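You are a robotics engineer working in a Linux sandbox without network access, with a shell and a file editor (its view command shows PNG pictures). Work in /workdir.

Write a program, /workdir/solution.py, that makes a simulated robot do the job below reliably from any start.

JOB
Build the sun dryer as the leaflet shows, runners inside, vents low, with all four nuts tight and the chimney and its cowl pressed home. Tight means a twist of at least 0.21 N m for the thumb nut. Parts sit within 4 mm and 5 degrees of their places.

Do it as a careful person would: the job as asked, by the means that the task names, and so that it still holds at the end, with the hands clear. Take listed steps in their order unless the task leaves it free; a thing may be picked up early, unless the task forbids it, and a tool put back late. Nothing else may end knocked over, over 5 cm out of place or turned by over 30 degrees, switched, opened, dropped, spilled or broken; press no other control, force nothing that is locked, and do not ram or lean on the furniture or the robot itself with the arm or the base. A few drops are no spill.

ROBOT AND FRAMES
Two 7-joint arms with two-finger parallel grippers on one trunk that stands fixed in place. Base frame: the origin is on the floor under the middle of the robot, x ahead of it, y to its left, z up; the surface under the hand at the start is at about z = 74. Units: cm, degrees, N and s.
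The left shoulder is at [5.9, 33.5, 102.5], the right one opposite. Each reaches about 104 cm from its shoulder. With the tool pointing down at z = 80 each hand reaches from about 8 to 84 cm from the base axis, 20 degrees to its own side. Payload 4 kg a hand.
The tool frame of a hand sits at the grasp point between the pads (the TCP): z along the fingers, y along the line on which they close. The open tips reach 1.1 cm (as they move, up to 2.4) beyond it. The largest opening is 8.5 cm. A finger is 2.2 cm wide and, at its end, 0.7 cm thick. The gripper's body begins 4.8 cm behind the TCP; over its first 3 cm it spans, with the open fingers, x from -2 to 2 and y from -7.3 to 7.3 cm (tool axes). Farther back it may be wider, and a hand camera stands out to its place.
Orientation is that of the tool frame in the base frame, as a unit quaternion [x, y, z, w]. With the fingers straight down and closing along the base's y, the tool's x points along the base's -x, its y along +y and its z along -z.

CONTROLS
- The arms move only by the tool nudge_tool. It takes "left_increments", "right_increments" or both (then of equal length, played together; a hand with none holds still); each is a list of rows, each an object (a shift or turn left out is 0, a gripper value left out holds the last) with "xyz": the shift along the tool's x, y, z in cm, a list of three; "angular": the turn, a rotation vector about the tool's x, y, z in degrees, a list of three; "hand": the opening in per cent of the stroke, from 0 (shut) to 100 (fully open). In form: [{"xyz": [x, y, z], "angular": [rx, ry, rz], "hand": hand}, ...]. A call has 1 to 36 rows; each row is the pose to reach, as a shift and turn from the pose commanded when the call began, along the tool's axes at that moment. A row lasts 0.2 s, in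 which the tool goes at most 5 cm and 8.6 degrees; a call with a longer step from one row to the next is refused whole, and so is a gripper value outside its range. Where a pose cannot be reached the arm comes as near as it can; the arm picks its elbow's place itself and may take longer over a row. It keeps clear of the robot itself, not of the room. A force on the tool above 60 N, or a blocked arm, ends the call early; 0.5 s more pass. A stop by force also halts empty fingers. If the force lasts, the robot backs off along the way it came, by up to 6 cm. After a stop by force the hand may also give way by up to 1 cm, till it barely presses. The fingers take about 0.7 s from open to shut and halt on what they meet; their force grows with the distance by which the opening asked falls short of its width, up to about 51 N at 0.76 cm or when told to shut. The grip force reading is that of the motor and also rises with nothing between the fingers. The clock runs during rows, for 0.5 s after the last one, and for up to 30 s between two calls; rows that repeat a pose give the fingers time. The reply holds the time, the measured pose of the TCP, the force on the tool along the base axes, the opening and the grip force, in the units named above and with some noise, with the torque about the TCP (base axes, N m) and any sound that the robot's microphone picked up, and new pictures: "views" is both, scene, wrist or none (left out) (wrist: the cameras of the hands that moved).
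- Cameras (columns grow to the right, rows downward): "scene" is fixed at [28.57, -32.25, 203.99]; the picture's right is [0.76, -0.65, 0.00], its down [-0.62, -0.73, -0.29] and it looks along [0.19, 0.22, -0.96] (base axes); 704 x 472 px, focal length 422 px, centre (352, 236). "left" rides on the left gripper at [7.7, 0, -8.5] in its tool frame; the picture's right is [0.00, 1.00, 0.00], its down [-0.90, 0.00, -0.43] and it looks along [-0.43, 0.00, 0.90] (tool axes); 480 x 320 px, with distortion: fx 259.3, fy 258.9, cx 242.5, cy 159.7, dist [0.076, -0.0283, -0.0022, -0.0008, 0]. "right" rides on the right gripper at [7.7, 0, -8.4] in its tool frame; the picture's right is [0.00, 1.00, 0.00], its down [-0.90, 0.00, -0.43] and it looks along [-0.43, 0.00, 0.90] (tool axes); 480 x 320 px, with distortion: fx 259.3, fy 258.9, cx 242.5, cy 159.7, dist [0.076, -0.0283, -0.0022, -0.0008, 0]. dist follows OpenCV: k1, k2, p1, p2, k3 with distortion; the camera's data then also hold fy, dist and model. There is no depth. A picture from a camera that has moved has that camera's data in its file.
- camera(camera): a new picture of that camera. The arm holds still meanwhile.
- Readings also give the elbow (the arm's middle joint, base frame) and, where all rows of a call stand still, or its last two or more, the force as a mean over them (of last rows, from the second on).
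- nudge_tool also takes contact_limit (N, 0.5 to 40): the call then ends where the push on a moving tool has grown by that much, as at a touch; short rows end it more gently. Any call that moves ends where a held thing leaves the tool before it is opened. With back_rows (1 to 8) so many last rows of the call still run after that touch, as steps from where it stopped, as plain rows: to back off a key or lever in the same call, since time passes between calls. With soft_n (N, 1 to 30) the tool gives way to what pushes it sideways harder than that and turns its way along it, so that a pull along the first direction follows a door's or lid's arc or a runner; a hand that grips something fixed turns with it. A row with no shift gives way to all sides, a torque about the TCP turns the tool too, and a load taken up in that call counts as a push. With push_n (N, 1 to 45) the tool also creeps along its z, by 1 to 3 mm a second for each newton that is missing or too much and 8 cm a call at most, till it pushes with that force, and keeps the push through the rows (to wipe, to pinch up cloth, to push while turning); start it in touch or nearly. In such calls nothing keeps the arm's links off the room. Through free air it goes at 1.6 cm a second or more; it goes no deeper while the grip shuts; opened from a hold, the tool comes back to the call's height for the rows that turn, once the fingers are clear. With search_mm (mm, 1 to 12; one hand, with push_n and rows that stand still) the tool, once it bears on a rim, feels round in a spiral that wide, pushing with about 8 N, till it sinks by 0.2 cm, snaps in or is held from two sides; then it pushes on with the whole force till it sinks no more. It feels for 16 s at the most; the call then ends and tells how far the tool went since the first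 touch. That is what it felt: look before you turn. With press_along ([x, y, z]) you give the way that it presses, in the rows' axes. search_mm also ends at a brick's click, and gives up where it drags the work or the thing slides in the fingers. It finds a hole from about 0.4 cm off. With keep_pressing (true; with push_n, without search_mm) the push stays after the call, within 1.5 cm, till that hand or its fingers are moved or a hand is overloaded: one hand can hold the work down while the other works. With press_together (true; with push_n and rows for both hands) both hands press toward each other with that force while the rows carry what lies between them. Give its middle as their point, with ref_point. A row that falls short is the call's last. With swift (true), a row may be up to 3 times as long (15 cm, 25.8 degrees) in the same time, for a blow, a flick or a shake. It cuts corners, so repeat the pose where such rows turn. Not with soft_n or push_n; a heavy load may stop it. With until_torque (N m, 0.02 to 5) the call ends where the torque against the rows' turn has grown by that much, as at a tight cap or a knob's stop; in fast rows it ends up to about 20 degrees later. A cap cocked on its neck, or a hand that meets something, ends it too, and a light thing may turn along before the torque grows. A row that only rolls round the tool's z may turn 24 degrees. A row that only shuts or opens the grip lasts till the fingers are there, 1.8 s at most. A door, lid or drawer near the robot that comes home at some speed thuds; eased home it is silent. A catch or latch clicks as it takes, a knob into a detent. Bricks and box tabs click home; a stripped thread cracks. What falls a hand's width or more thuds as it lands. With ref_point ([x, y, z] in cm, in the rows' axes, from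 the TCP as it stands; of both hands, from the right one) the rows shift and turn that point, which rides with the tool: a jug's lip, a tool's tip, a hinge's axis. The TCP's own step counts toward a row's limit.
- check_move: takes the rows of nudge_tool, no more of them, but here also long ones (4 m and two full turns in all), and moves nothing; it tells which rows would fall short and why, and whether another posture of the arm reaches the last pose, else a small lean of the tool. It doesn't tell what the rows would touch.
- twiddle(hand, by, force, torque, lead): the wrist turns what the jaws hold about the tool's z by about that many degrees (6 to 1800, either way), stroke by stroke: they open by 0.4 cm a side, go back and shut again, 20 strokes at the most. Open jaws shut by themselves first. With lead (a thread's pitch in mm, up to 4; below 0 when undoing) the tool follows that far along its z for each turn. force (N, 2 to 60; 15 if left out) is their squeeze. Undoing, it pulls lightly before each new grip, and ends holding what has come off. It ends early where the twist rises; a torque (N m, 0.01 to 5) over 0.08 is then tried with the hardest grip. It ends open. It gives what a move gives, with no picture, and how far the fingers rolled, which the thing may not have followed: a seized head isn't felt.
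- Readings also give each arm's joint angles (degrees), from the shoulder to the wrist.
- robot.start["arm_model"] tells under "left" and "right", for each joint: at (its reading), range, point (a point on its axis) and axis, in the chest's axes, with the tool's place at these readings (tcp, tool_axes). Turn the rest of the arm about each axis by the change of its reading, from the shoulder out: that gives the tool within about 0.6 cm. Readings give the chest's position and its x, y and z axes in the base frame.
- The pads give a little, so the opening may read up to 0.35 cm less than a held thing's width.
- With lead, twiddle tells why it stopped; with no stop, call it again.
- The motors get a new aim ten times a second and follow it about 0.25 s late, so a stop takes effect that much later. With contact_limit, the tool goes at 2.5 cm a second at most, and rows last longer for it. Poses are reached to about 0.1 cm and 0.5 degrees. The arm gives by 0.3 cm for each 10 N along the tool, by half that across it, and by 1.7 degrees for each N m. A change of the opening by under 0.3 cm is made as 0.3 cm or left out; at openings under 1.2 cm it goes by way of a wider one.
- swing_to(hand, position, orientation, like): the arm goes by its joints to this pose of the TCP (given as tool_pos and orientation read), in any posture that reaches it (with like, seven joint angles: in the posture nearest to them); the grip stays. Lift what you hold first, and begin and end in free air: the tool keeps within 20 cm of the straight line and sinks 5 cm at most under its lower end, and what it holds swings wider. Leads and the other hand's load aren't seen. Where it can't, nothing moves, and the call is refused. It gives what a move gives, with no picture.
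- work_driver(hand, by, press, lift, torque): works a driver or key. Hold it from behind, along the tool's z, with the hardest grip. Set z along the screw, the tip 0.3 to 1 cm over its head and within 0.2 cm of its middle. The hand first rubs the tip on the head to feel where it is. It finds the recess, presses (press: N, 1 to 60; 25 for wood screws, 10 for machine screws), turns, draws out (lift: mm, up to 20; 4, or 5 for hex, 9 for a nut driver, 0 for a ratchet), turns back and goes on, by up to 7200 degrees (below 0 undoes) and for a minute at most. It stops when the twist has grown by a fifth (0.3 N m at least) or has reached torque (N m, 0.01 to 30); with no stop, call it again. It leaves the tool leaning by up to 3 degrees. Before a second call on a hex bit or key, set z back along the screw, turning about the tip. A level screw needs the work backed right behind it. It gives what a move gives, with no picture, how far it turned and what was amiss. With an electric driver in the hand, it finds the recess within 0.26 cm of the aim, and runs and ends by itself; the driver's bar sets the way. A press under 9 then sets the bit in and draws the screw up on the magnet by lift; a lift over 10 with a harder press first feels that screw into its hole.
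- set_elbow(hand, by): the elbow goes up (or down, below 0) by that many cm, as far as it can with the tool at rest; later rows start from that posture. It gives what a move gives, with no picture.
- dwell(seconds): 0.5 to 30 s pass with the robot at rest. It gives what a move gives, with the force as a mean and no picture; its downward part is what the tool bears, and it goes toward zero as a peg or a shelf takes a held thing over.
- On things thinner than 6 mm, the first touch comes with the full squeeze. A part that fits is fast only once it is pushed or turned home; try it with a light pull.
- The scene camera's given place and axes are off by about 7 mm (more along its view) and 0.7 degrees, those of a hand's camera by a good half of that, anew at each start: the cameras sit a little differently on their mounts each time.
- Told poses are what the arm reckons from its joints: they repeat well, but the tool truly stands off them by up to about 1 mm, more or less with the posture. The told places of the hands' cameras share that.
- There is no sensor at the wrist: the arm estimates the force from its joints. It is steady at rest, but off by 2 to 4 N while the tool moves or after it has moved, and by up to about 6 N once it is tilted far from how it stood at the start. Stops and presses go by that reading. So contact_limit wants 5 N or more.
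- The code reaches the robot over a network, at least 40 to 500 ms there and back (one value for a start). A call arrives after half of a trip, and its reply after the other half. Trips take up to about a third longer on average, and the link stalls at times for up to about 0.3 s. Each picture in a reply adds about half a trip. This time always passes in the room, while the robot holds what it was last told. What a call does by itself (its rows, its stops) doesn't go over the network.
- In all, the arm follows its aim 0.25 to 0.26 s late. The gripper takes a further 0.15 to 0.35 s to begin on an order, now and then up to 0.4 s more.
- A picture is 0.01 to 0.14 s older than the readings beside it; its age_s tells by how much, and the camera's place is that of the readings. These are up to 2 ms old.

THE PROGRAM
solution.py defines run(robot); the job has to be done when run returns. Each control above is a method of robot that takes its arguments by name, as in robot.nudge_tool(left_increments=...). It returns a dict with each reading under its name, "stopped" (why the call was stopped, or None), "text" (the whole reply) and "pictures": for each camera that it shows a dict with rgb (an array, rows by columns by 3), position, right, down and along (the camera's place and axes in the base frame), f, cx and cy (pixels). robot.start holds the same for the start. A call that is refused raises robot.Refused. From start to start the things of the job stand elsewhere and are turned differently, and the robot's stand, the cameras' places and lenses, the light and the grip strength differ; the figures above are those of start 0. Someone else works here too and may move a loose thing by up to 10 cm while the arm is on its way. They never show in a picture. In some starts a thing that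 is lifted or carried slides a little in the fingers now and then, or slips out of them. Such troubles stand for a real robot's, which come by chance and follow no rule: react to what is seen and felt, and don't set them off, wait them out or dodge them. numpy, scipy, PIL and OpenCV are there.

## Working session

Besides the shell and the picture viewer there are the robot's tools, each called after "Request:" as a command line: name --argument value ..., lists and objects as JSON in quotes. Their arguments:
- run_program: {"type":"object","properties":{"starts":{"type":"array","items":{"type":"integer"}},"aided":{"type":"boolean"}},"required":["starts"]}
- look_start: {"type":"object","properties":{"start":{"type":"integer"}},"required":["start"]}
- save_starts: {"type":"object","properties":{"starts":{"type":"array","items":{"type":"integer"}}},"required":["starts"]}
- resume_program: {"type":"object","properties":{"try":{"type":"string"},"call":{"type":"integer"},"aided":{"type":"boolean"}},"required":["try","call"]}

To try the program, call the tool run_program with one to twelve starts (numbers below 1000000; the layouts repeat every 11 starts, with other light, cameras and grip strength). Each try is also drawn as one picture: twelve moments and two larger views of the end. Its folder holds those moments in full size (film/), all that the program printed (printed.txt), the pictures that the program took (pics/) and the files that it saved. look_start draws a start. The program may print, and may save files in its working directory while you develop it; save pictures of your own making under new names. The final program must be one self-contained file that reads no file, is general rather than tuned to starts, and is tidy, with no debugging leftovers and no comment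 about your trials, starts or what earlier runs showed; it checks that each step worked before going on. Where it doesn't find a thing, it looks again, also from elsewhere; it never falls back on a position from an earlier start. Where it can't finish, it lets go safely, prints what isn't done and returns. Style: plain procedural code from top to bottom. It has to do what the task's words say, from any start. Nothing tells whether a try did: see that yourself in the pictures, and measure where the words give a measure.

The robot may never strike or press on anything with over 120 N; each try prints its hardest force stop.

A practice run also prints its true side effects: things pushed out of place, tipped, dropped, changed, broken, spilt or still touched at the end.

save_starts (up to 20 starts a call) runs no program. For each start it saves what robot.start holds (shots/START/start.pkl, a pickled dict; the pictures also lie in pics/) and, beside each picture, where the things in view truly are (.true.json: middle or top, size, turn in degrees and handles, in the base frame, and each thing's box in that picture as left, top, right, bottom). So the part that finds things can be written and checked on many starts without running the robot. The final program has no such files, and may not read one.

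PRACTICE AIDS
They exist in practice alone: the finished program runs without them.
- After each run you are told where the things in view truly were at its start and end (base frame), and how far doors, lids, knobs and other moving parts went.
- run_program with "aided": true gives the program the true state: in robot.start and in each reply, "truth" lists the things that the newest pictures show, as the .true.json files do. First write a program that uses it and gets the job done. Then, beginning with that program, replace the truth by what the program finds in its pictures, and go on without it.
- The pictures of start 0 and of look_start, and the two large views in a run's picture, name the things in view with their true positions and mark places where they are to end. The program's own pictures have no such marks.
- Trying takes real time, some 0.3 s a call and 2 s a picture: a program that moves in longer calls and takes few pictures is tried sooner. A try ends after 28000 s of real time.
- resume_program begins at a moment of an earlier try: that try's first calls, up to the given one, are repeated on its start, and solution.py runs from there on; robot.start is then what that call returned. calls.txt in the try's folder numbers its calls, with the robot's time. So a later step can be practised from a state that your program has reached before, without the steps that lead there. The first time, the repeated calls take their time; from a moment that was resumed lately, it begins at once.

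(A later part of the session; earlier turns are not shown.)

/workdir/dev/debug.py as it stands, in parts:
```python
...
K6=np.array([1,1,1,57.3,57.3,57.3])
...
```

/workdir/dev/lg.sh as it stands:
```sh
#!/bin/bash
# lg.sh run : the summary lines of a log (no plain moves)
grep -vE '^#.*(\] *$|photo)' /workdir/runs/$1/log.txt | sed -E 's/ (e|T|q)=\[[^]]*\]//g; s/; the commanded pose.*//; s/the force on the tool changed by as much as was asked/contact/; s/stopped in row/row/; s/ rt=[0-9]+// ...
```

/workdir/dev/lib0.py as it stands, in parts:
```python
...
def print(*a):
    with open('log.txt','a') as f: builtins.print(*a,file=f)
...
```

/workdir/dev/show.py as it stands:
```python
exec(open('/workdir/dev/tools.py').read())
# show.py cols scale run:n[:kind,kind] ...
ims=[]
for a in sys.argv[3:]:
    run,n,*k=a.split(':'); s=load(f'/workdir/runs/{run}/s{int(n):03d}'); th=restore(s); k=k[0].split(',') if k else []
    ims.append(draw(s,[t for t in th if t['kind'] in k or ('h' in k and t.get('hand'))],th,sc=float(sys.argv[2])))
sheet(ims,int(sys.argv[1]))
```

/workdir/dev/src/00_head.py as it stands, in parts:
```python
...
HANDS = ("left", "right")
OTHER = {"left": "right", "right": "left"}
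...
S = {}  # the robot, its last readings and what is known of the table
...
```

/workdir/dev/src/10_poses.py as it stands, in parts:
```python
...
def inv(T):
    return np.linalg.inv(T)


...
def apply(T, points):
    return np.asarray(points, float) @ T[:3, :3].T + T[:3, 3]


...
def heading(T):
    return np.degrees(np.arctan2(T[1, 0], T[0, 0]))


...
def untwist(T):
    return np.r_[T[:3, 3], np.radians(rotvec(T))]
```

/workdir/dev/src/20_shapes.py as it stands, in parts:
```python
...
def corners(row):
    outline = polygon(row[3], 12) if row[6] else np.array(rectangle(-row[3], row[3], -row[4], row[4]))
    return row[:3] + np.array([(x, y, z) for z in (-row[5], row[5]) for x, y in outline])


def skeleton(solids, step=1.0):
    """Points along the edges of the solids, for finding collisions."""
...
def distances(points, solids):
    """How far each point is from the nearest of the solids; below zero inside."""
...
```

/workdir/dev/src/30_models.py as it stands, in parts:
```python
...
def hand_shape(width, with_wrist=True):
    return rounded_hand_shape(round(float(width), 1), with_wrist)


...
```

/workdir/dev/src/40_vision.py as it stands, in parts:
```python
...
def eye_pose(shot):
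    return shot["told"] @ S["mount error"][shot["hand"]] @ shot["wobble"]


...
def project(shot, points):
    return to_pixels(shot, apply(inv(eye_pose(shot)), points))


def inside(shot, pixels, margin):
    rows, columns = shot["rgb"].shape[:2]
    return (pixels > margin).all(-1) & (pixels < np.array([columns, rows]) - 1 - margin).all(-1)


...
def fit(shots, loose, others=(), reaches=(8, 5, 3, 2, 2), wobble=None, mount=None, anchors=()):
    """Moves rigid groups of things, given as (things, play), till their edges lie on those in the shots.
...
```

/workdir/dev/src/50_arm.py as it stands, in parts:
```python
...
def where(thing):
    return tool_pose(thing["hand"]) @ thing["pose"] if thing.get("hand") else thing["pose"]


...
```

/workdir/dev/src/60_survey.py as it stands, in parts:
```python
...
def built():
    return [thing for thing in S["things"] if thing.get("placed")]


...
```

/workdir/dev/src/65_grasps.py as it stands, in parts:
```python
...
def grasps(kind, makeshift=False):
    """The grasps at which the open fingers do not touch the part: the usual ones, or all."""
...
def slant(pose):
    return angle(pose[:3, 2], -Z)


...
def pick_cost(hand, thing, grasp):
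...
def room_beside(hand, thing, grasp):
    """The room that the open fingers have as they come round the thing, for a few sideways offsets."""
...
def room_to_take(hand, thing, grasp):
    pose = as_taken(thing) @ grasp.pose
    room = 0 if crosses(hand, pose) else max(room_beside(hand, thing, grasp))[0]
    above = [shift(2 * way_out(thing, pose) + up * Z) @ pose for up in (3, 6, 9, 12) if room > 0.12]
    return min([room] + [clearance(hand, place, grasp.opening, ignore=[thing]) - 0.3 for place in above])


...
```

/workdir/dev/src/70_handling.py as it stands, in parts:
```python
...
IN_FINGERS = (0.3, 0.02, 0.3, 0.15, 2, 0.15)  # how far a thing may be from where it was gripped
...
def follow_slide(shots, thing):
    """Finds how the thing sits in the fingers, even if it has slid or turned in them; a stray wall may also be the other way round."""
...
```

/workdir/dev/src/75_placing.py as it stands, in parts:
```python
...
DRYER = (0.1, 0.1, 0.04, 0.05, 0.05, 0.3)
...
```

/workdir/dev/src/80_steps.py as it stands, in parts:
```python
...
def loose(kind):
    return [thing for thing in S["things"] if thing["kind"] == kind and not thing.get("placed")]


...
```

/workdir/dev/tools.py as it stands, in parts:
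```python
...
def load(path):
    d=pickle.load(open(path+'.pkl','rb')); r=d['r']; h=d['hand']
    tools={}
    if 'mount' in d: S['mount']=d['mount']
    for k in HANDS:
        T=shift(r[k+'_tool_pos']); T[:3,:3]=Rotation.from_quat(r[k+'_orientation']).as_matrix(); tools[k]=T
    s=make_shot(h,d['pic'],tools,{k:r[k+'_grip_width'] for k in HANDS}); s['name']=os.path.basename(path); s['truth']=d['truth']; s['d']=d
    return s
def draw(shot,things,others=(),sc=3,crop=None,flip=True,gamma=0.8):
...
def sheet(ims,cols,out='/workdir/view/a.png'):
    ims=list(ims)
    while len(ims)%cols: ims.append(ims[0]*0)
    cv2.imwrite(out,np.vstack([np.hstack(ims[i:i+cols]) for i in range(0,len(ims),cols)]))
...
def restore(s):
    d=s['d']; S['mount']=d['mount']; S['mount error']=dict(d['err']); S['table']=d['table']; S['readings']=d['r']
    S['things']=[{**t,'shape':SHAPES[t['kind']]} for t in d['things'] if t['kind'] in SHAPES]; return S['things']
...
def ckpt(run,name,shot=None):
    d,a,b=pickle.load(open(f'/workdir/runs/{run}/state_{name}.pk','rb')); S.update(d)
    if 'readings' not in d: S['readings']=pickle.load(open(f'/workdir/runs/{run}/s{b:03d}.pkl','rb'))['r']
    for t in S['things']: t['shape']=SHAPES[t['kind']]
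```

View /workdir/runs/024_start38/film.png

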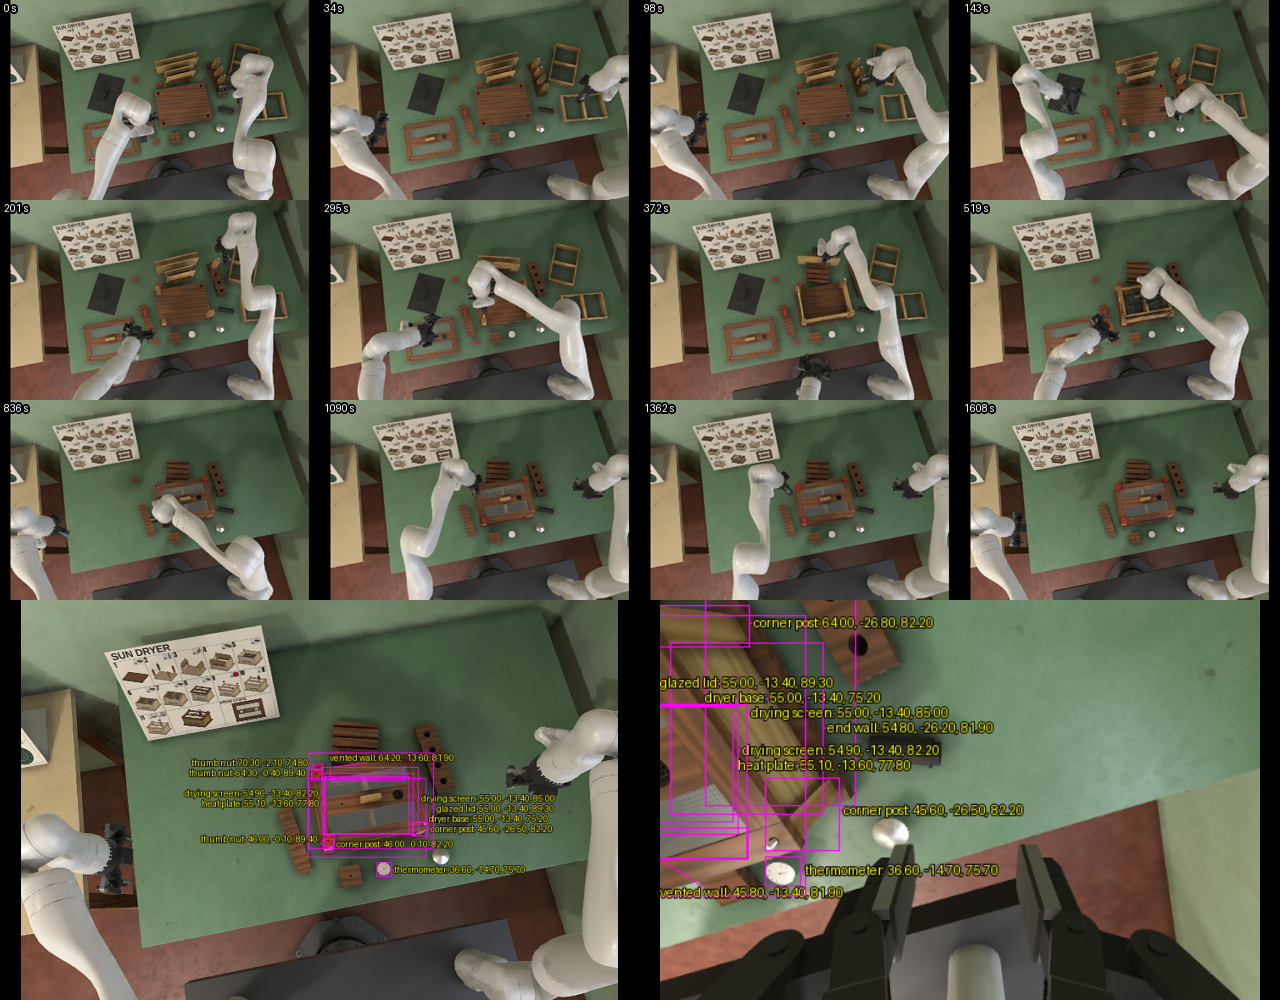

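```bash
cd /workdir; grep -n "" runs/024_start36/log.txt | sed -n '/CHECKPOINT 6/,/did not go in/p' | sed -E 's/ (e|T|q)=\[[^]]*\]//g; s/ rt=[0-9]+//; s/^[0-9]+://' | cut -c1-200 | tail -42; grep -E "^nut" runs/024_start38/log.txt | head -5
```

```text
#248 t=481.1 fetch/pick_up/grip l nudge n=6  p=[37.71, 41.39, 81.29] F=[0.4, -3.0, 2.0] w=3.04 
#249 t=483.3 fetch/pick_up/grip l nudge n=8 {'contact_limit': 9} p=[37.62, 41.45, 77.93] F=[0.0, -1.5, 0.1] w=3.04 
#250 t=484.7 pick_up/grip/set_opening l nudge n=1  p=[37.6, 41.45, 77.94] F=[0.6, -1.5, 0.3] w=1.6 
#251 t=486.1 fetch/pick_up/lift l nudge n=4  p=[37.67, 41.49, 81.61] F=[0.9, -2.4, -4.3] w=1.6 
#252 t=491.9 advance/install/travel l nudge n=26  p=[54.31, -5.4, 97.08] F=[2.0, -2.0, -3.5] w=1.6 
#253 t=493.1 advance/install/travel l nudge n=3  p=[49.71, -14.21, 96.54] F=[0.4, -1.2, -4.0] w=1.6 
#254 photo left s073
#255 t=498.1 measure_in_hand/look_at/travel r nudge n=17  p=[38.1, -34.12, 104.62] F=[-1.5, 0.0, -1.3] w=8.51 
#256 photo right s074
in hand 2 0.90 621.0 [-0.06 -0.02  0.12  0.01  0.15  0.08] host 0.72 all 0.66 [-0.03 -0.01  0.   -0.    0.   -0.03]
#257 t=500.1 advance/install/lower l nudge n=5 {'contact_limit': 9} p=[49.71, -14.14, 94.22] F=[0.1, -1.2, -2.9] w=1.6 
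#258 t=502.7 advance/install/lower l nudge n=10 {'contact_limit': 7} p=[49.67, -14.1, 92.3] F=[0.9, -1.6, -2.1] w=1.6 
#259 photo right s075
peek 0.79 [-0.03  0.   -0.05  0.02  0.03  0.08]
#260 t=504.0 advance/install/lower l nudge n=3 {'contact_limit': 9} p=[49.77, -14.09, 91.34] F=[0.3, -1.8, 0.0] w=1.6 
lowered False [-0.05  0.04 -0.05 -0.02  0.19 -0.13]
#261 t=505.2 let_go/withdraw/set_opening l nudge n=1  p=[49.78, -14.12, 91.37] F=[-0.4, -0.9, 2.1] w=3.04 
#262 t=506.8 install/let_go/withdraw l nudge n=4  p=[49.78, -14.09, 96.42] F=[0.1, -1.9, -1.8] w=3.04 
#263 photo left s076
placed 0.85 lid 230.0 [-0.06  0.07  0.01  0.1   0.03 -0.16]
STEP DONE lid
CHECKPOINT 7 call 263
PLAN nut transfer right 0.2 slant 0 (2.7, 4.2, 0.75, 0.0)
#264 t=512.2 look_before_grasp/travel/park r nudge n=8  p=[47.96, -45.97, 105.97] F=[-1.4, 0.5, -0.3] w=8.51 
#265 t=516.9 look_before_grasp/travel/park l nudge n=16  p=[47.97, 45.86, 106.21] F=[1.0, -0.3, -0.9] w=3.04 
#266 t=521.7 pick_up/look_before_grasp/travel r nudge n=20  p=[34.07, 5.6, 83.53] F=[1.5, -1.7, -1.0] w=8.51 
#267 photo right s077
pre-grasp nut 0.77 35.0 [ -0.03  -0.1   -0.    -0.     0.01 -18.5 ]
#268 t=524.0 fetch/pick_up/grip r nudge n=3  p=[34.51, 6.12, 80.15] F=[0.5, -1.3, 0.3] w=4.25 
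#269 t=526.2 fetch/pick_up/grip r nudge n=8 {'contact_limit': 9} p=[34.44, 6.09, 76.74] F=[2.2, -0.3, -0.4] w=4.25 
#270 t=527.2 fetch/pick_up/grip r nudge n=2  p=[34.3, 5.74, 76.77] F=[0.8, 1.9, -0.2] w=4.25 
#271 t=528.9 pick_up/grip/set_opening r nudge n=1  p=[34.28, 5.7, 76.76] F=[1.4, 1.4, 0.2] w=2.68 
#272 t=530.6 fetch/pick_up/lift r nudge n=5  p=[34.3, 5.65, 80.5] F=[0.1, 0.2, -0.8] w=2.68 
#273 t=534.3 advance/install/travel r nudge n=15  p=[60.23, -1.89, 95.34] F=[-1.5, -0.7, -0.9] w=2.68 
#274 photo right s078
in hand 1 0.84 21.0 [-0.04  0.    0.19 -0.   -0.89  0.  ] host 0.70 all 0.43 [-0.1  -0.13  0.01  0.   -0.   -0.03]
#275 t=536.6 advance/install/lower r nudge n=5 {'contact_limit': 9} p=[60.22, -1.97, 93.69] F=[-0.8, -0.9, 0.0] w=2.68 stopped in row 5 (right hand): the force on the tool changed by as much as was as
lowered stopped in row 5 (right hand): the force on the tool changed by as much as was asked; the commanded pose now lies on the row's line, as far along as the tool got [ 0.11  0.04  1.65  0.57 -0.21
#276 t=553.9 install/lower/press r nudge n=2 {'push_n': 14, 'press_along': [-0.0153672361567914, 0.009577031120352695, 0.999836050824245], 'search_mm': 3} p=[60.3, -2.19, 93.68] F=[2.0, 2.1, 5.6] w=2.
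searched [ 0.3  -0.02  1.64  0.73  0.25 -1.07]
#277 t=554.9 advance/install/lower r nudge n=2  p=[60.22, -2.35, 94.98] F=[0.9, -0.5, -2.9] w=2.68 
TROUBLE the nut did not go in
nut stand [49.99  9.25 74.  ] yaw -171.7 tip 0.0 seen 0.90 
nut [54.66  9.81 75.2 ] yaw -5.8 tip 0.0 seen 0.92 
nut [70.42 -1.92 74.  ] yaw 6.3 tip 0.0 seen 0.91 
nut [76.3  12.46 74.  ] yaw 15.3 tip 0.0 seen 0.92 
nut [36.3   6.54 74.  ] yaw 12.9 tip 0.0 seen 0.88 
```

```bash
cd /workdir; python3 dev/show.py 2 1.5 024_start36:75:h 024_start36:76:lid 024_start36:77:lid 024_start36:78:lid; grep -E "^#26[3-6] " runs/024_start36/log.txt | cut -c1-330; sed -n 262,268p runs/024_start36/calls.txt | cut -c1-200
```

```text
#263 photo left s076
#264 t=512.2 rt=749 look_before_grasp/travel/park r nudge n=8  p=[47.96, -45.97, 105.97] e=[-0.04, 0.03, -0.03, 0.31, 0.19, -0.1] F=[-1.4, 0.5, -0.3] T=[0.07, -0.2, 0.0] w=8.51 q=[-16, 18, 1, 82, -1, 80, -62] 
#265 t=516.9 rt=753 look_before_grasp/travel/park l nudge n=16  p=[47.97, 45.86, 106.21] e=[-0.03, -0.14, 0.21, 0.18, -0.19, -0.13] F=[1.0, -0.3, -0.9] T=[0.19, 0.17, 0.12] w=3.04 q=[-6, 18, 15, 83, -4, 80, -118] 
#266 t=521.7 rt=757 pick_up/look_before_grasp/travel r nudge n=20  p=[34.07, 5.6, 83.53] e=[-0.25, -0.15, -0.22, -0.23, 0.0, 0.24] F=[1.5, -1.7, -1.0] T=[0.21, 0.18, 0.08] w=8.51 q=[39, 39, -24, 96, 20, 48, -74] 
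262 506.8 s nudge_tool
263 506.9 s camera
264 512.2 s nudge_tool
265 516.9 s nudge_tool
266 521.7 s nudge_tool
267 521.8 s camera
268 524.0 s nudge_tool
```

View /workdir/view/a.png

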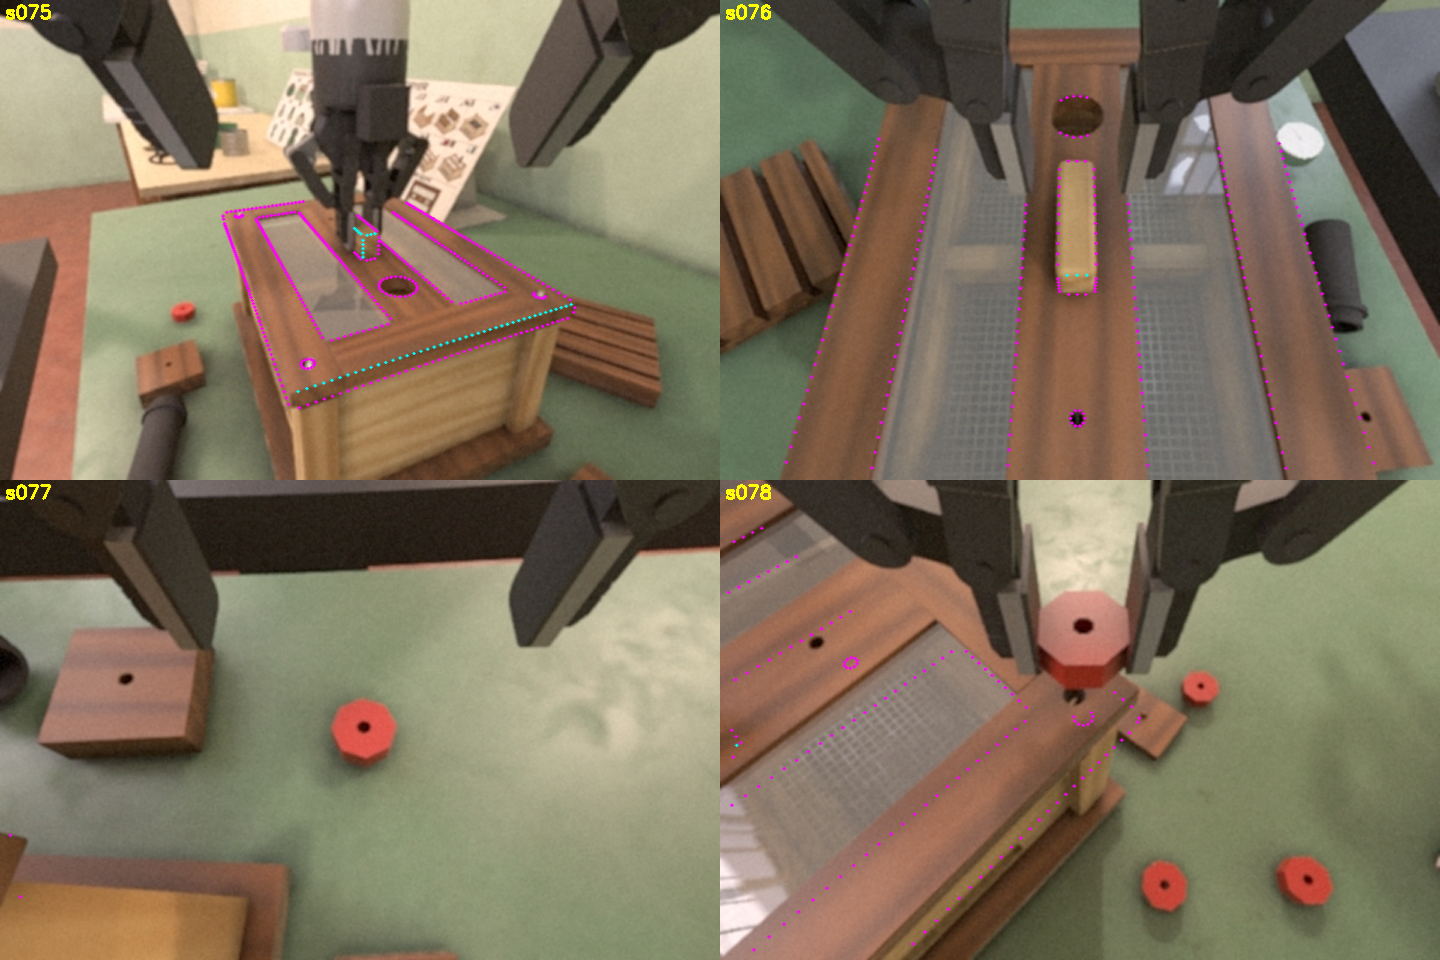

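```bash
cd /workdir; cat > dev/t.py <<'E'
from plan_all import *
s=load('/workdir/runs/024_start36/s077'); th=restore(s); T=s['tools']['right'].copy(); lid=next(t for t in th if t['kind']=='lid')
print(T.round(2))
for p in ([34.44,6.09,76.74],[34.28,5.7,76.76],[34.3,5.65,80.5],[34.3,5.65,84]):
    T[:3,3]=p; P=apply(inv(T)@lid['pose'],skeleton(lid['shape']['solids'],0.2)); H=hand_shape(2.7)['solids']
    d=np.array([distances(P,H[i:i+1]).min() for i in range(len(H))]); i=d.argmin(); print(p,d.min().round(2),H[i][:6],P[distances(P,H[i:i+1]).argmin()])
T[:3,3]=[34.28,5.7,76.76]; print(apply(inv(T)@lid['pose'],[(x,y,0) for x in(-15,15) for y in (-10.8,10.8)]))
E
cd dev; python3 t.py; cd ..; grep -E "^#2(6[6-9]|7[0-3]) " runs/024_start36/log.txt | sed -E 's/.* (p=.*) w=.*/\1/' 
```

```text
[[ 1.   -0.05 -0.   34.07]
 [-0.05 -1.   -0.    5.6 ]
 [ 0.    0.   -1.   83.53]
 [ 0.    0.    0.    1.  ]]
[34.44, 6.09, 76.74] 2.05 [ 6.65  0.   -9.9   3.65  1.8   2.6 ] [  6.418   3.854 -10.572]
[34.28, 5.7, 76.76] 1.66 [ 6.65  0.   -9.9   3.65  1.8   2.6 ] [  6.56    3.457 -10.553]
[34.3, 5.65, 80.5] 1.6 [ 6.65  0.   -9.9   3.65  1.8   2.6 ] [ 6.538  3.395 -7.414]
[34.3, 5.65, 84] 3.21 [ 6.65  0.   -9.9   3.65  1.8   2.6 ] [ 6.537  3.384 -4.514]
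[[  6.56    3.457 -10.553]
 [ 28.117   4.825 -10.546]
 [  4.66   33.397 -10.434]
 [ 26.217  34.765 -10.426]]
p=[34.07, 5.6, 83.53] e=[-0.25, -0.15, -0.22, -0.23, 0.0, 0.24] F=[1.5, -1.7, -1.0] T=[0.21, 0.18, 0.08]
#267 photo right s077
p=[34.51, 6.12, 80.15] e=[0.04, 0.01, 0.0, 0.09, -0.15, -0.19] F=[0.5, -1.3, 0.3] T=[0.29, 0.09, 0.07]
p=[34.44, 6.09, 76.74] e=[-0.03, -0.02, -0.01, -0.16, -0.22, 0.05] F=[2.2, -0.3, -0.4] T=[0.15, 0.2, 0.1]
p=[34.3, 5.74, 76.77] e=[0.01, 0.1, 0.02, -0.39, 0.41, 0.39] F=[0.8, 1.9, -0.2] T=[-0.16, -0.05, 0.26]
p=[34.28, 5.7, 76.76] e=[-0.02, -0.04, -0.01, 0.23, -0.04, -0.0] F=[1.4, 1.4, 0.2] T=[-0.1, 0.2, 0.18]
p=[34.3, 5.65, 80.5] e=[0.02, -0.05, 0.13, 0.22, -0.04, -0.23] F=[0.1, 0.2, -0.8] T=[-0.04, -0.17, 0.08]
p=[60.23, -1.89, 95.34] e=[-0.01, 0.1, -0.05, 0.14, 0.21, 0.29] F=[-1.5, -0.7, -0.9] T=[0.14, -0.23, 0.02]
```

```bash
cd /workdir; cat > dev/t.py <<'E'
from plan_all import *
c=[]
for f in sorted(glob.glob('/workdir/runs/024_start3[346]/s[0-9]*.pkl')):
    s=load(f[:-4]); o=OTHER[s['hand']]; T=s['tools'][o]; p=apply(T,[(6.6,0,-10),(6.6,0,-19),(0,0,-3)])
    if inside(s,project(s,p),25).all():
        e=apply(inv(T),eye_pose(s)[:3,3])-[6.6,0,-10]; c.append((np.degrees(np.arctan2(e[1],e[0])),np.linalg.norm(e),f))
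c=[x for x in c if x[1]<36]; print(len(c)); ims=[]
for want in (-90,-40,0,40,90,150):
    a,d,f=min(c,key=lambda x:abs(x[0]-want)+x[1]); s=load(f[:-4]); restore(s); o=OTHER[s['hand']]; T=s['tools'][o]; print(round(a),round(d),f[-20:])
    sc=4; im=cv2.resize((255*(s['rgb'][:,:,::-1]/255)**0.55).astype(np.uint8),None,fx=sc,fy=sc,interpolation=cv2.INTER_CUBIC)
    for row in hand_shape(3)['solids'][-3:]:
        C=(project(s,apply(T,corners(row)))+0.5)*sc
        for i in range(4):
            for a_,b_ in ((i,(i+1)%4),(i+4,(i+1)%4+4),(i,i+4)): cv2.line(im,tuple(C[a_].astype(int)),tuple(C[b_].astype(int)),(255,0,255),1)
    m=(project(s,apply(T,(4,0,-11)))+0.5)*sc; ims.append(np.ascontiguousarray(cv2.getRectSubPix(im,(560,560),tuple(map(float,m)))[::-1,::-1]))
sheet(ims,3)
E
cd dev; python3 t.py
```

```text
0Traceback (most recent call last):
  File "/workdir/dev/t.py", line 9, in <module>
    a,d,f=min(c,key=lambda x:abs(x[0]-want)+x[1]); s=load(f[:-4]); restore(s); o=OTHER[s['hand']]; T=s['tools'][o]; print(round(a),round(d),f[-20:])
          ~~~^^^^^^^^^^^^^^^^^^^^^^^^^^^^^^^^^^^^
ValueError: min() iterable argument is empty
```

View /workdir/view/a.png

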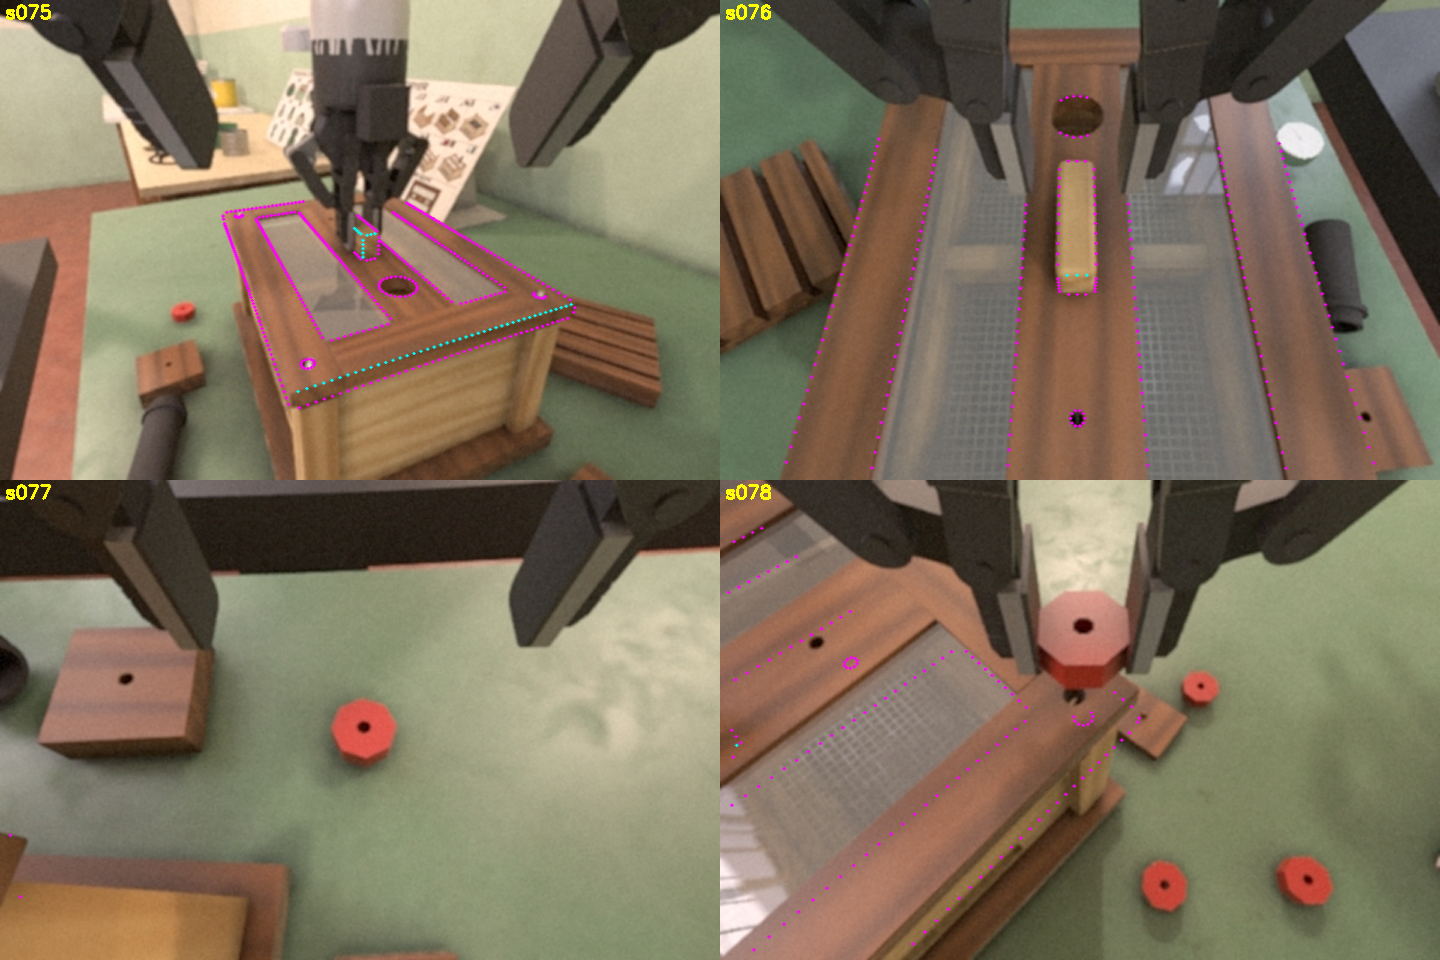

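```bash
cd /workdir; sed -i 's/\[(6.6,0,-10),(6.6,0,-19),(0,0,-3)\]/[(6.6,0,-10),(3,0,-13)]/; s/p),25)/p),8)/; s/x\[1\]<36/x[1]<45/; s/024_start3\[346\]/02[34]_start3[0-9]/' dev/t.py; cd dev; python3 t.py
```

```text
61
-78 28 024_start36/s065.pkl
-34 29 023_start31/s060.pkl
0 28 024_start35/s056.pkl
39 30 023_start31/s079.pkl
55 28 024_start33/s104.pkl
156 36 024_start37/s056.pkl
```

View /workdir/view/a.png

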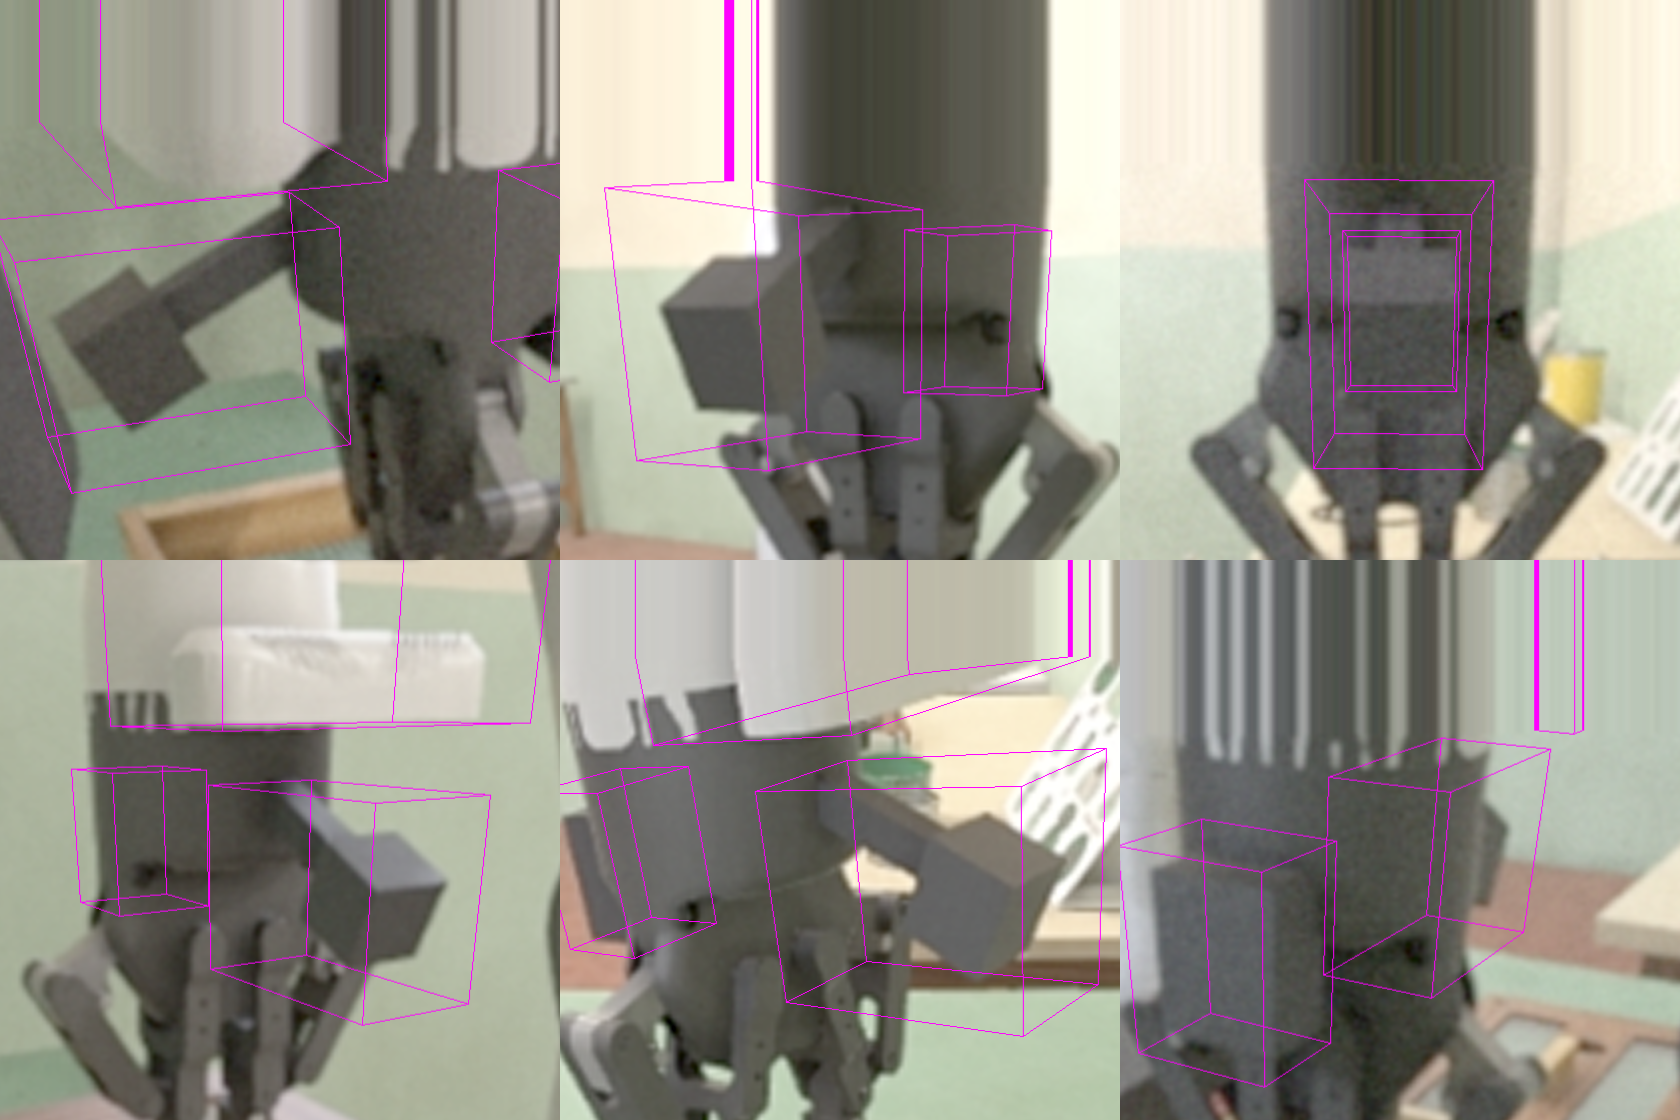

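```bash
cd /workdir; cat > dev/t.py <<'E'
from plan_all import *
ckpt('024_start38','7'); 
for t in S['things']:
    if t['kind'] in('wall rack','lid','nut','base'): print(t['kind'],t['pose'][:3,3],heading(t['pose']))
t=min(loose('nut'),key=lambda t:abs(t['pose'][0,3]-70.4))
res=[]
for hand in HANDS:
    for g in grasps('nut',True):
        P=t['pose']@g.pose
        if slant(P)<57:
            c=pick_cost(hand,t,g); r=max(room_beside(hand,t,g))[0]
            if r>-0.3: res.append((round(r,2),hand[0],round(c,1),round(slant(P)),P[:3,2].round(2),P[:3,0].round(1),g.penalty,round(room_to_take(hand,t,g),2) if c<np.inf else None))
for r in sorted(res,key=lambda r:(r[2]==np.inf,-r[0]))[:14]: print(r)
print(len(res))
E
cd dev; python3 t.py; cd ..;  dev/lg.sh 024_start34 210 | sed -n '/STEP DONE end wall/,/STEP DONE vented/p'
```

```text
base [ 55.055 -13.484  76.233] -90.5306615688109
lid [ 54.932 -13.445  87.233] -90.7476990467484
wall rack [ 76.355 -14.467  73.991] 73.87076883664042
nut [54.658  9.813 75.201] -5.759911146833824
nut [70.424 -1.919 74.   ] 6.337116761791695
nut [76.298 12.46  74.001] 15.328908808831793
nut [36.305  6.538 74.   ] 12.882686029929559
(np.float64(0.11), 'r', np.float64(3.1), 45, array([-0.08,  0.7 , -0.71]), array([-0.1,  0.7,  0.7]), 0.8, np.float64(0.11))
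(np.float64(-0.04), 'r', np.float64(2.7), 45, array([-0.08,  0.7 , -0.71]), array([-0.1,  0.7,  0.7]), 0.4, np.float64(-0.04))
(np.float64(-0.21), 'r', np.float64(2.3), 45, array([-0.08,  0.7 , -0.71]), array([-0.1,  0.7,  0.7]), 0.0, np.float64(-0.21))
(0.75, 'l', inf, 15, array([-0.2 ,  0.16, -0.97]), array([ 0.8, -0.6, -0.3]), 0.8, None)
(0.75, 'r', inf, 15, array([-0.2 ,  0.16, -0.97]), array([ 0.8, -0.6, -0.3]), 0.8, None)
(np.float64(0.66), 'l', inf, 15, array([-0.26, -0.03, -0.97]), array([ 1. ,  0.1, -0.3]), 0.8, None)
(np.float64(0.66), 'r', inf, 15, array([-0.26, -0.03, -0.97]), array([ 1. ,  0.1, -0.3]), 0.8, None)
(np.float64(0.53), 'l', inf, 15, array([-0.2 ,  0.16, -0.97]), array([ 0.8, -0.6, -0.3]), 0.4, None)
(np.float64(0.53), 'l', inf, 15, array([-0.26, -0.03, -0.97]), array([ 1. ,  0.1, -0.3]), 0.4, None)
(np.float64(0.53), 'r', inf, 15, array([-0.2 ,  0.16, -0.97]), array([ 0.8, -0.6, -0.3]), 0.4, None)
(np.float64(0.53), 'r', inf, 15, array([-0.26, -0.03, -0.97]), array([ 1. ,  0.1, -0.3]), 0.4, None)
(np.float64(0.51), 'l', inf, 30, array([-0.5 , -0.06, -0.87]), array([ 0.9,  0.1, -0.5]), 0.8, None)
(np.float64(0.51), 'r', inf, 30, array([-0.5 , -0.06, -0.87]), array([ 0.9,  0.1, -0.5]), 0.8, None)
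(np.float64(0.5), 'l', inf, 30, array([-0.31, -0.39, -0.87]), array([-0.5, -0.7,  0.5]), 0.8, None)
90
STEP DONE end wall
CHECKPOINT 2 call 142
PLAN vented wall transfer right 0.9 slant 11 (0.6, 2.1, 0.75, 0.4)
pre-grasp vented wall 0.85 84.0 [-0.07 -0.53 -0. -3.47 -0.1 -0.32]
in hand 2 0.79 221.0 [-0.1 -0.02 0.09 0.32 0.23 -0.04] host 0.95 all 0.81 [-0.04 0.15 -0.03 -0. 0.01 -0.19]
peek 0.95 [ 0.05 0. -0.02 0.07 -0.19 0.1 ]
lowered False [ 0.06 -0.09 -0. -0.49 0.13 0.09]
placed 0.46 vented wall 50.0 [ 0. 0.03 0. -0.12 0. -0.08]
placed 0.65 vented wall 170.0 [ 0.05 0.21 -0.2 0.93 -0.3 -0.08]
PLAN vented wall transfer right 2.6 slant 21 (0.6, 2.1, 0.75, 0.0)
pre-grasp vented wall 0.95 103.0 [-0. -0.36 -0. 0.33 -0.18 -0.42]
TROUBLE the vented wall has to be taken in another way
PLAN vented wall transfer right 3.3 slant 21 (0.6, 2.1, 0.75, 0.5)
pre-grasp vented wall 0.89 119.0 [-0.13 -0.19 -0. 0.25 0.09 0.31]
in hand 2 0.72 228.0 [ 0.02 -0.01 -0.05 0.15 -0.33 0.01] host 0.58 all 0.65 [0.05 0.08 0.04 0.02 0. 0.29]
#179 t=400.2 advance/install/lower r nudge n=10 p=[42.43, -12.1, 97.97] F=[0.0, -0.1, 0.7] w=0.59 row 5 (right hand): contact
lowered row 5 (right hand): contact
TROUBLE the vented wall did not go in
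in hand 2 0.75 174.0 [ 0.22 -0.03 0.01 0.05 0.29 -0.19] host 0.78 all 0.81 [-0.02 -0.05 0. 0.04 0.01 0.04]
#187 t=418.9 advance/install/lower r nudge n=9 p=[42.43, -12.22, 97.94] F=[0.9, 0.3, 0.1] w=0.59 row 6 (right hand): contact
lowered row 6 (right hand): contact
TROUBLE the vented wall did not go in
in hand 2 0.68 198.0 [-0.16 0. -0.12 -0.04 -0.16 0.02] host 0.90 all 0.77 [-0.04 0.05 0.03 0.02 0.01 -0.04]
#194 t=430.2 advance/install/lower r nudge n=10 p=[42.54, -12.02, 97.92] F=[0.4, -0.3, 1.9] w=0.59 row 6 (right hand): contact
lowered row 6 (right hand): contact
TROUBLE the vented wall did not go in
in hand 2 0.74 227.0 [ 0.18 0. 0.1 -0.05 -0.44 -0.08] host 0.82 all 0.80 [ 0.03 -0.03 0.01 0.02 -0.01 -0.1 ]
peek 0.86 [-0.2 0. 0.04 -0.08 3.36 0.02]
lowered True [ 0.64 -0.13 10.07 -0.09 -4.55 -0.36]
TROUBLE the vented wall did not go in
in hand 2 0.83 222.0 [-0.17 -0.03 -0.14 0.02 -0.22 -0.07] host 0.90 all 0.71 [ 0.04 -0.01 -0. 0. -0.01 0.18]
peek 0.80 [-0.03 0. 0.05 0.02 0.23 -0.03]
lowered False [-0.12 0.08 0.01 -0.02 0.34 -0.06]
placed 0.88 vented wall 48.0 [ 0. -0.06 0.05 0.27 -0.06 0. ]
STEP DONE vented wall
```

```bash
cd /workdir; sed -n '/^#17[0-9] /,/STEP DONE vented/p' runs/024_start34/log.txt | grep -E "photo left|lower " | sed -E 's/ rt=[0-9]+ advance.install.lower//; s/\{[^}]*\}//; s/ e=\[[^]]*\]//; s/ w=.*//' | cut -c1-140
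```

```text
#177 photo left s051
#178 t=398.5 r nudge n=6  p=[42.4, -12.06, 98.48] F=[0.2, 0.7, -1.4] T=[0.05, 0.0, -0.04]
#179 t=400.2 r nudge n=10  p=[42.43, -12.1, 97.97] F=[0.0, -0.1, 0.7] T=[0.02, 0.04, -0.04]
#180 t=401.6 r nudge n=3  p=[42.4, -12.13, 100.95] F=[0.7, 1.0, -2.3] T=[-0.02, 0.06, -0.03]
#185 photo left s053
#186 t=417.0 r nudge n=6  p=[42.42, -12.27, 98.36] F=[1.9, 0.0, -0.7] T=[0.05, 0.36, 0.11]
#187 t=418.9 r nudge n=9  p=[42.43, -12.22, 97.94] F=[0.9, 0.3, 0.1] T=[0.2, -0.01, 0.02]
#188 t=420.2 r nudge n=3  p=[42.45, -12.3, 100.88] F=[0.8, -0.4, -1.5] T=[0.07, 0.14, -0.09]
#192 photo left s055
#193 t=428.3 r nudge n=5  p=[42.44, -12.03, 98.43] F=[1.4, 0.0, -0.3] T=[-0.08, 0.11, -0.01]
#194 t=430.2 r nudge n=10  p=[42.54, -12.02, 97.92] F=[0.4, -0.3, 1.9] T=[0.44, 0.1, -0.09]
#195 t=431.6 r nudge n=3  p=[42.44, -12.05, 100.87] F=[1.6, 1.0, -1.9] T=[0.01, 0.23, -0.15]
#200 photo left s057
#201 t=447.2 r nudge n=5  p=[42.38, -12.32, 98.35] F=[1.4, 1.1, -0.6] T=[-0.16, 0.19, 0.13]
#202 t=449.7 r nudge n=9  p=[42.47, -12.26, 96.77] F=[0.7, -1.8, 2.5] T=[0.51, 0.07, 0.03]
#203 photo left s058
#204 t=451.8 r nudge n=4  p=[42.36, -12.15, 100.56] F=[0.5, 1.1, -0.7] T=[-0.21, -0.05, -0.12]
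#209 photo left s060
#210 t=463.2 r nudge n=6  p=[42.43, -11.99, 98.47] F=[0.5, 0.8, -1.5] T=[-0.05, -0.12, 0.14]
#211 t=466.0 r nudge n=10  p=[42.41, -12.03, 96.56] F=[0.8, 0.7, -1.5] T=[0.02, 0.15, 0.04]
#212 photo left s061
#213 t=471.5 r nudge n=20  p=[42.34, -11.99, 86.94] F=[0.5, 0.8, 2.4] T=[-0.26, 0.42, 0.13]
```

```bash
cd /workdir; cat > dev/t.py <<'E'
from plan_all import *
ims=[]
for n in (51,53,55,57):
    s=load(f'/workdir/runs/024_start34/s{n:03d}'); s0=load(f'/workdir/runs/024_start34/s{n-1:03d}'); th=restore(s); t=next(t for t in th if t.get('hand')); S['base']=th[0]
    follow_slide([s0,s],t); fit([s0,s],[(built(),DRYER),([t],IN_FINGERS)],S['things'],(8,6,4,3,2,1.5),(0.1,0.1,0.1,0.2,0.2,0.2))
    print(n,t['pose'][:3,3],untwist(inv(S['base']['pose'])@where(t))*K6,eye_pose(s)[:3,3])
    ims.append(draw(s,[t]+built(),th,sc=1.75))
sheet(ims,2)
E
cd dev; python3 t.py
```

```text
51 [-0.64  -0.037 10.962] [ -0.024  -9.352  14.005  -0.607   0.394 179.739] [ 56.988  16.424 110.784]
53 [-0.369 -0.072 10.979] [ -0.29   -9.157  14.069   0.755   0.288 179.883] [20.484  4.087 98.317]
55 [-0.562 -0.064 10.856] [   0.255   -9.261   13.944    0.419    0.153 -179.933] [ 13.273  -8.54  110.618]
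57 [-0.468 -0.05  10.948] [  -0.192   -9.156   13.95     0.703    0.125 -179.766] [ 27.95   16.731 110.798]
```

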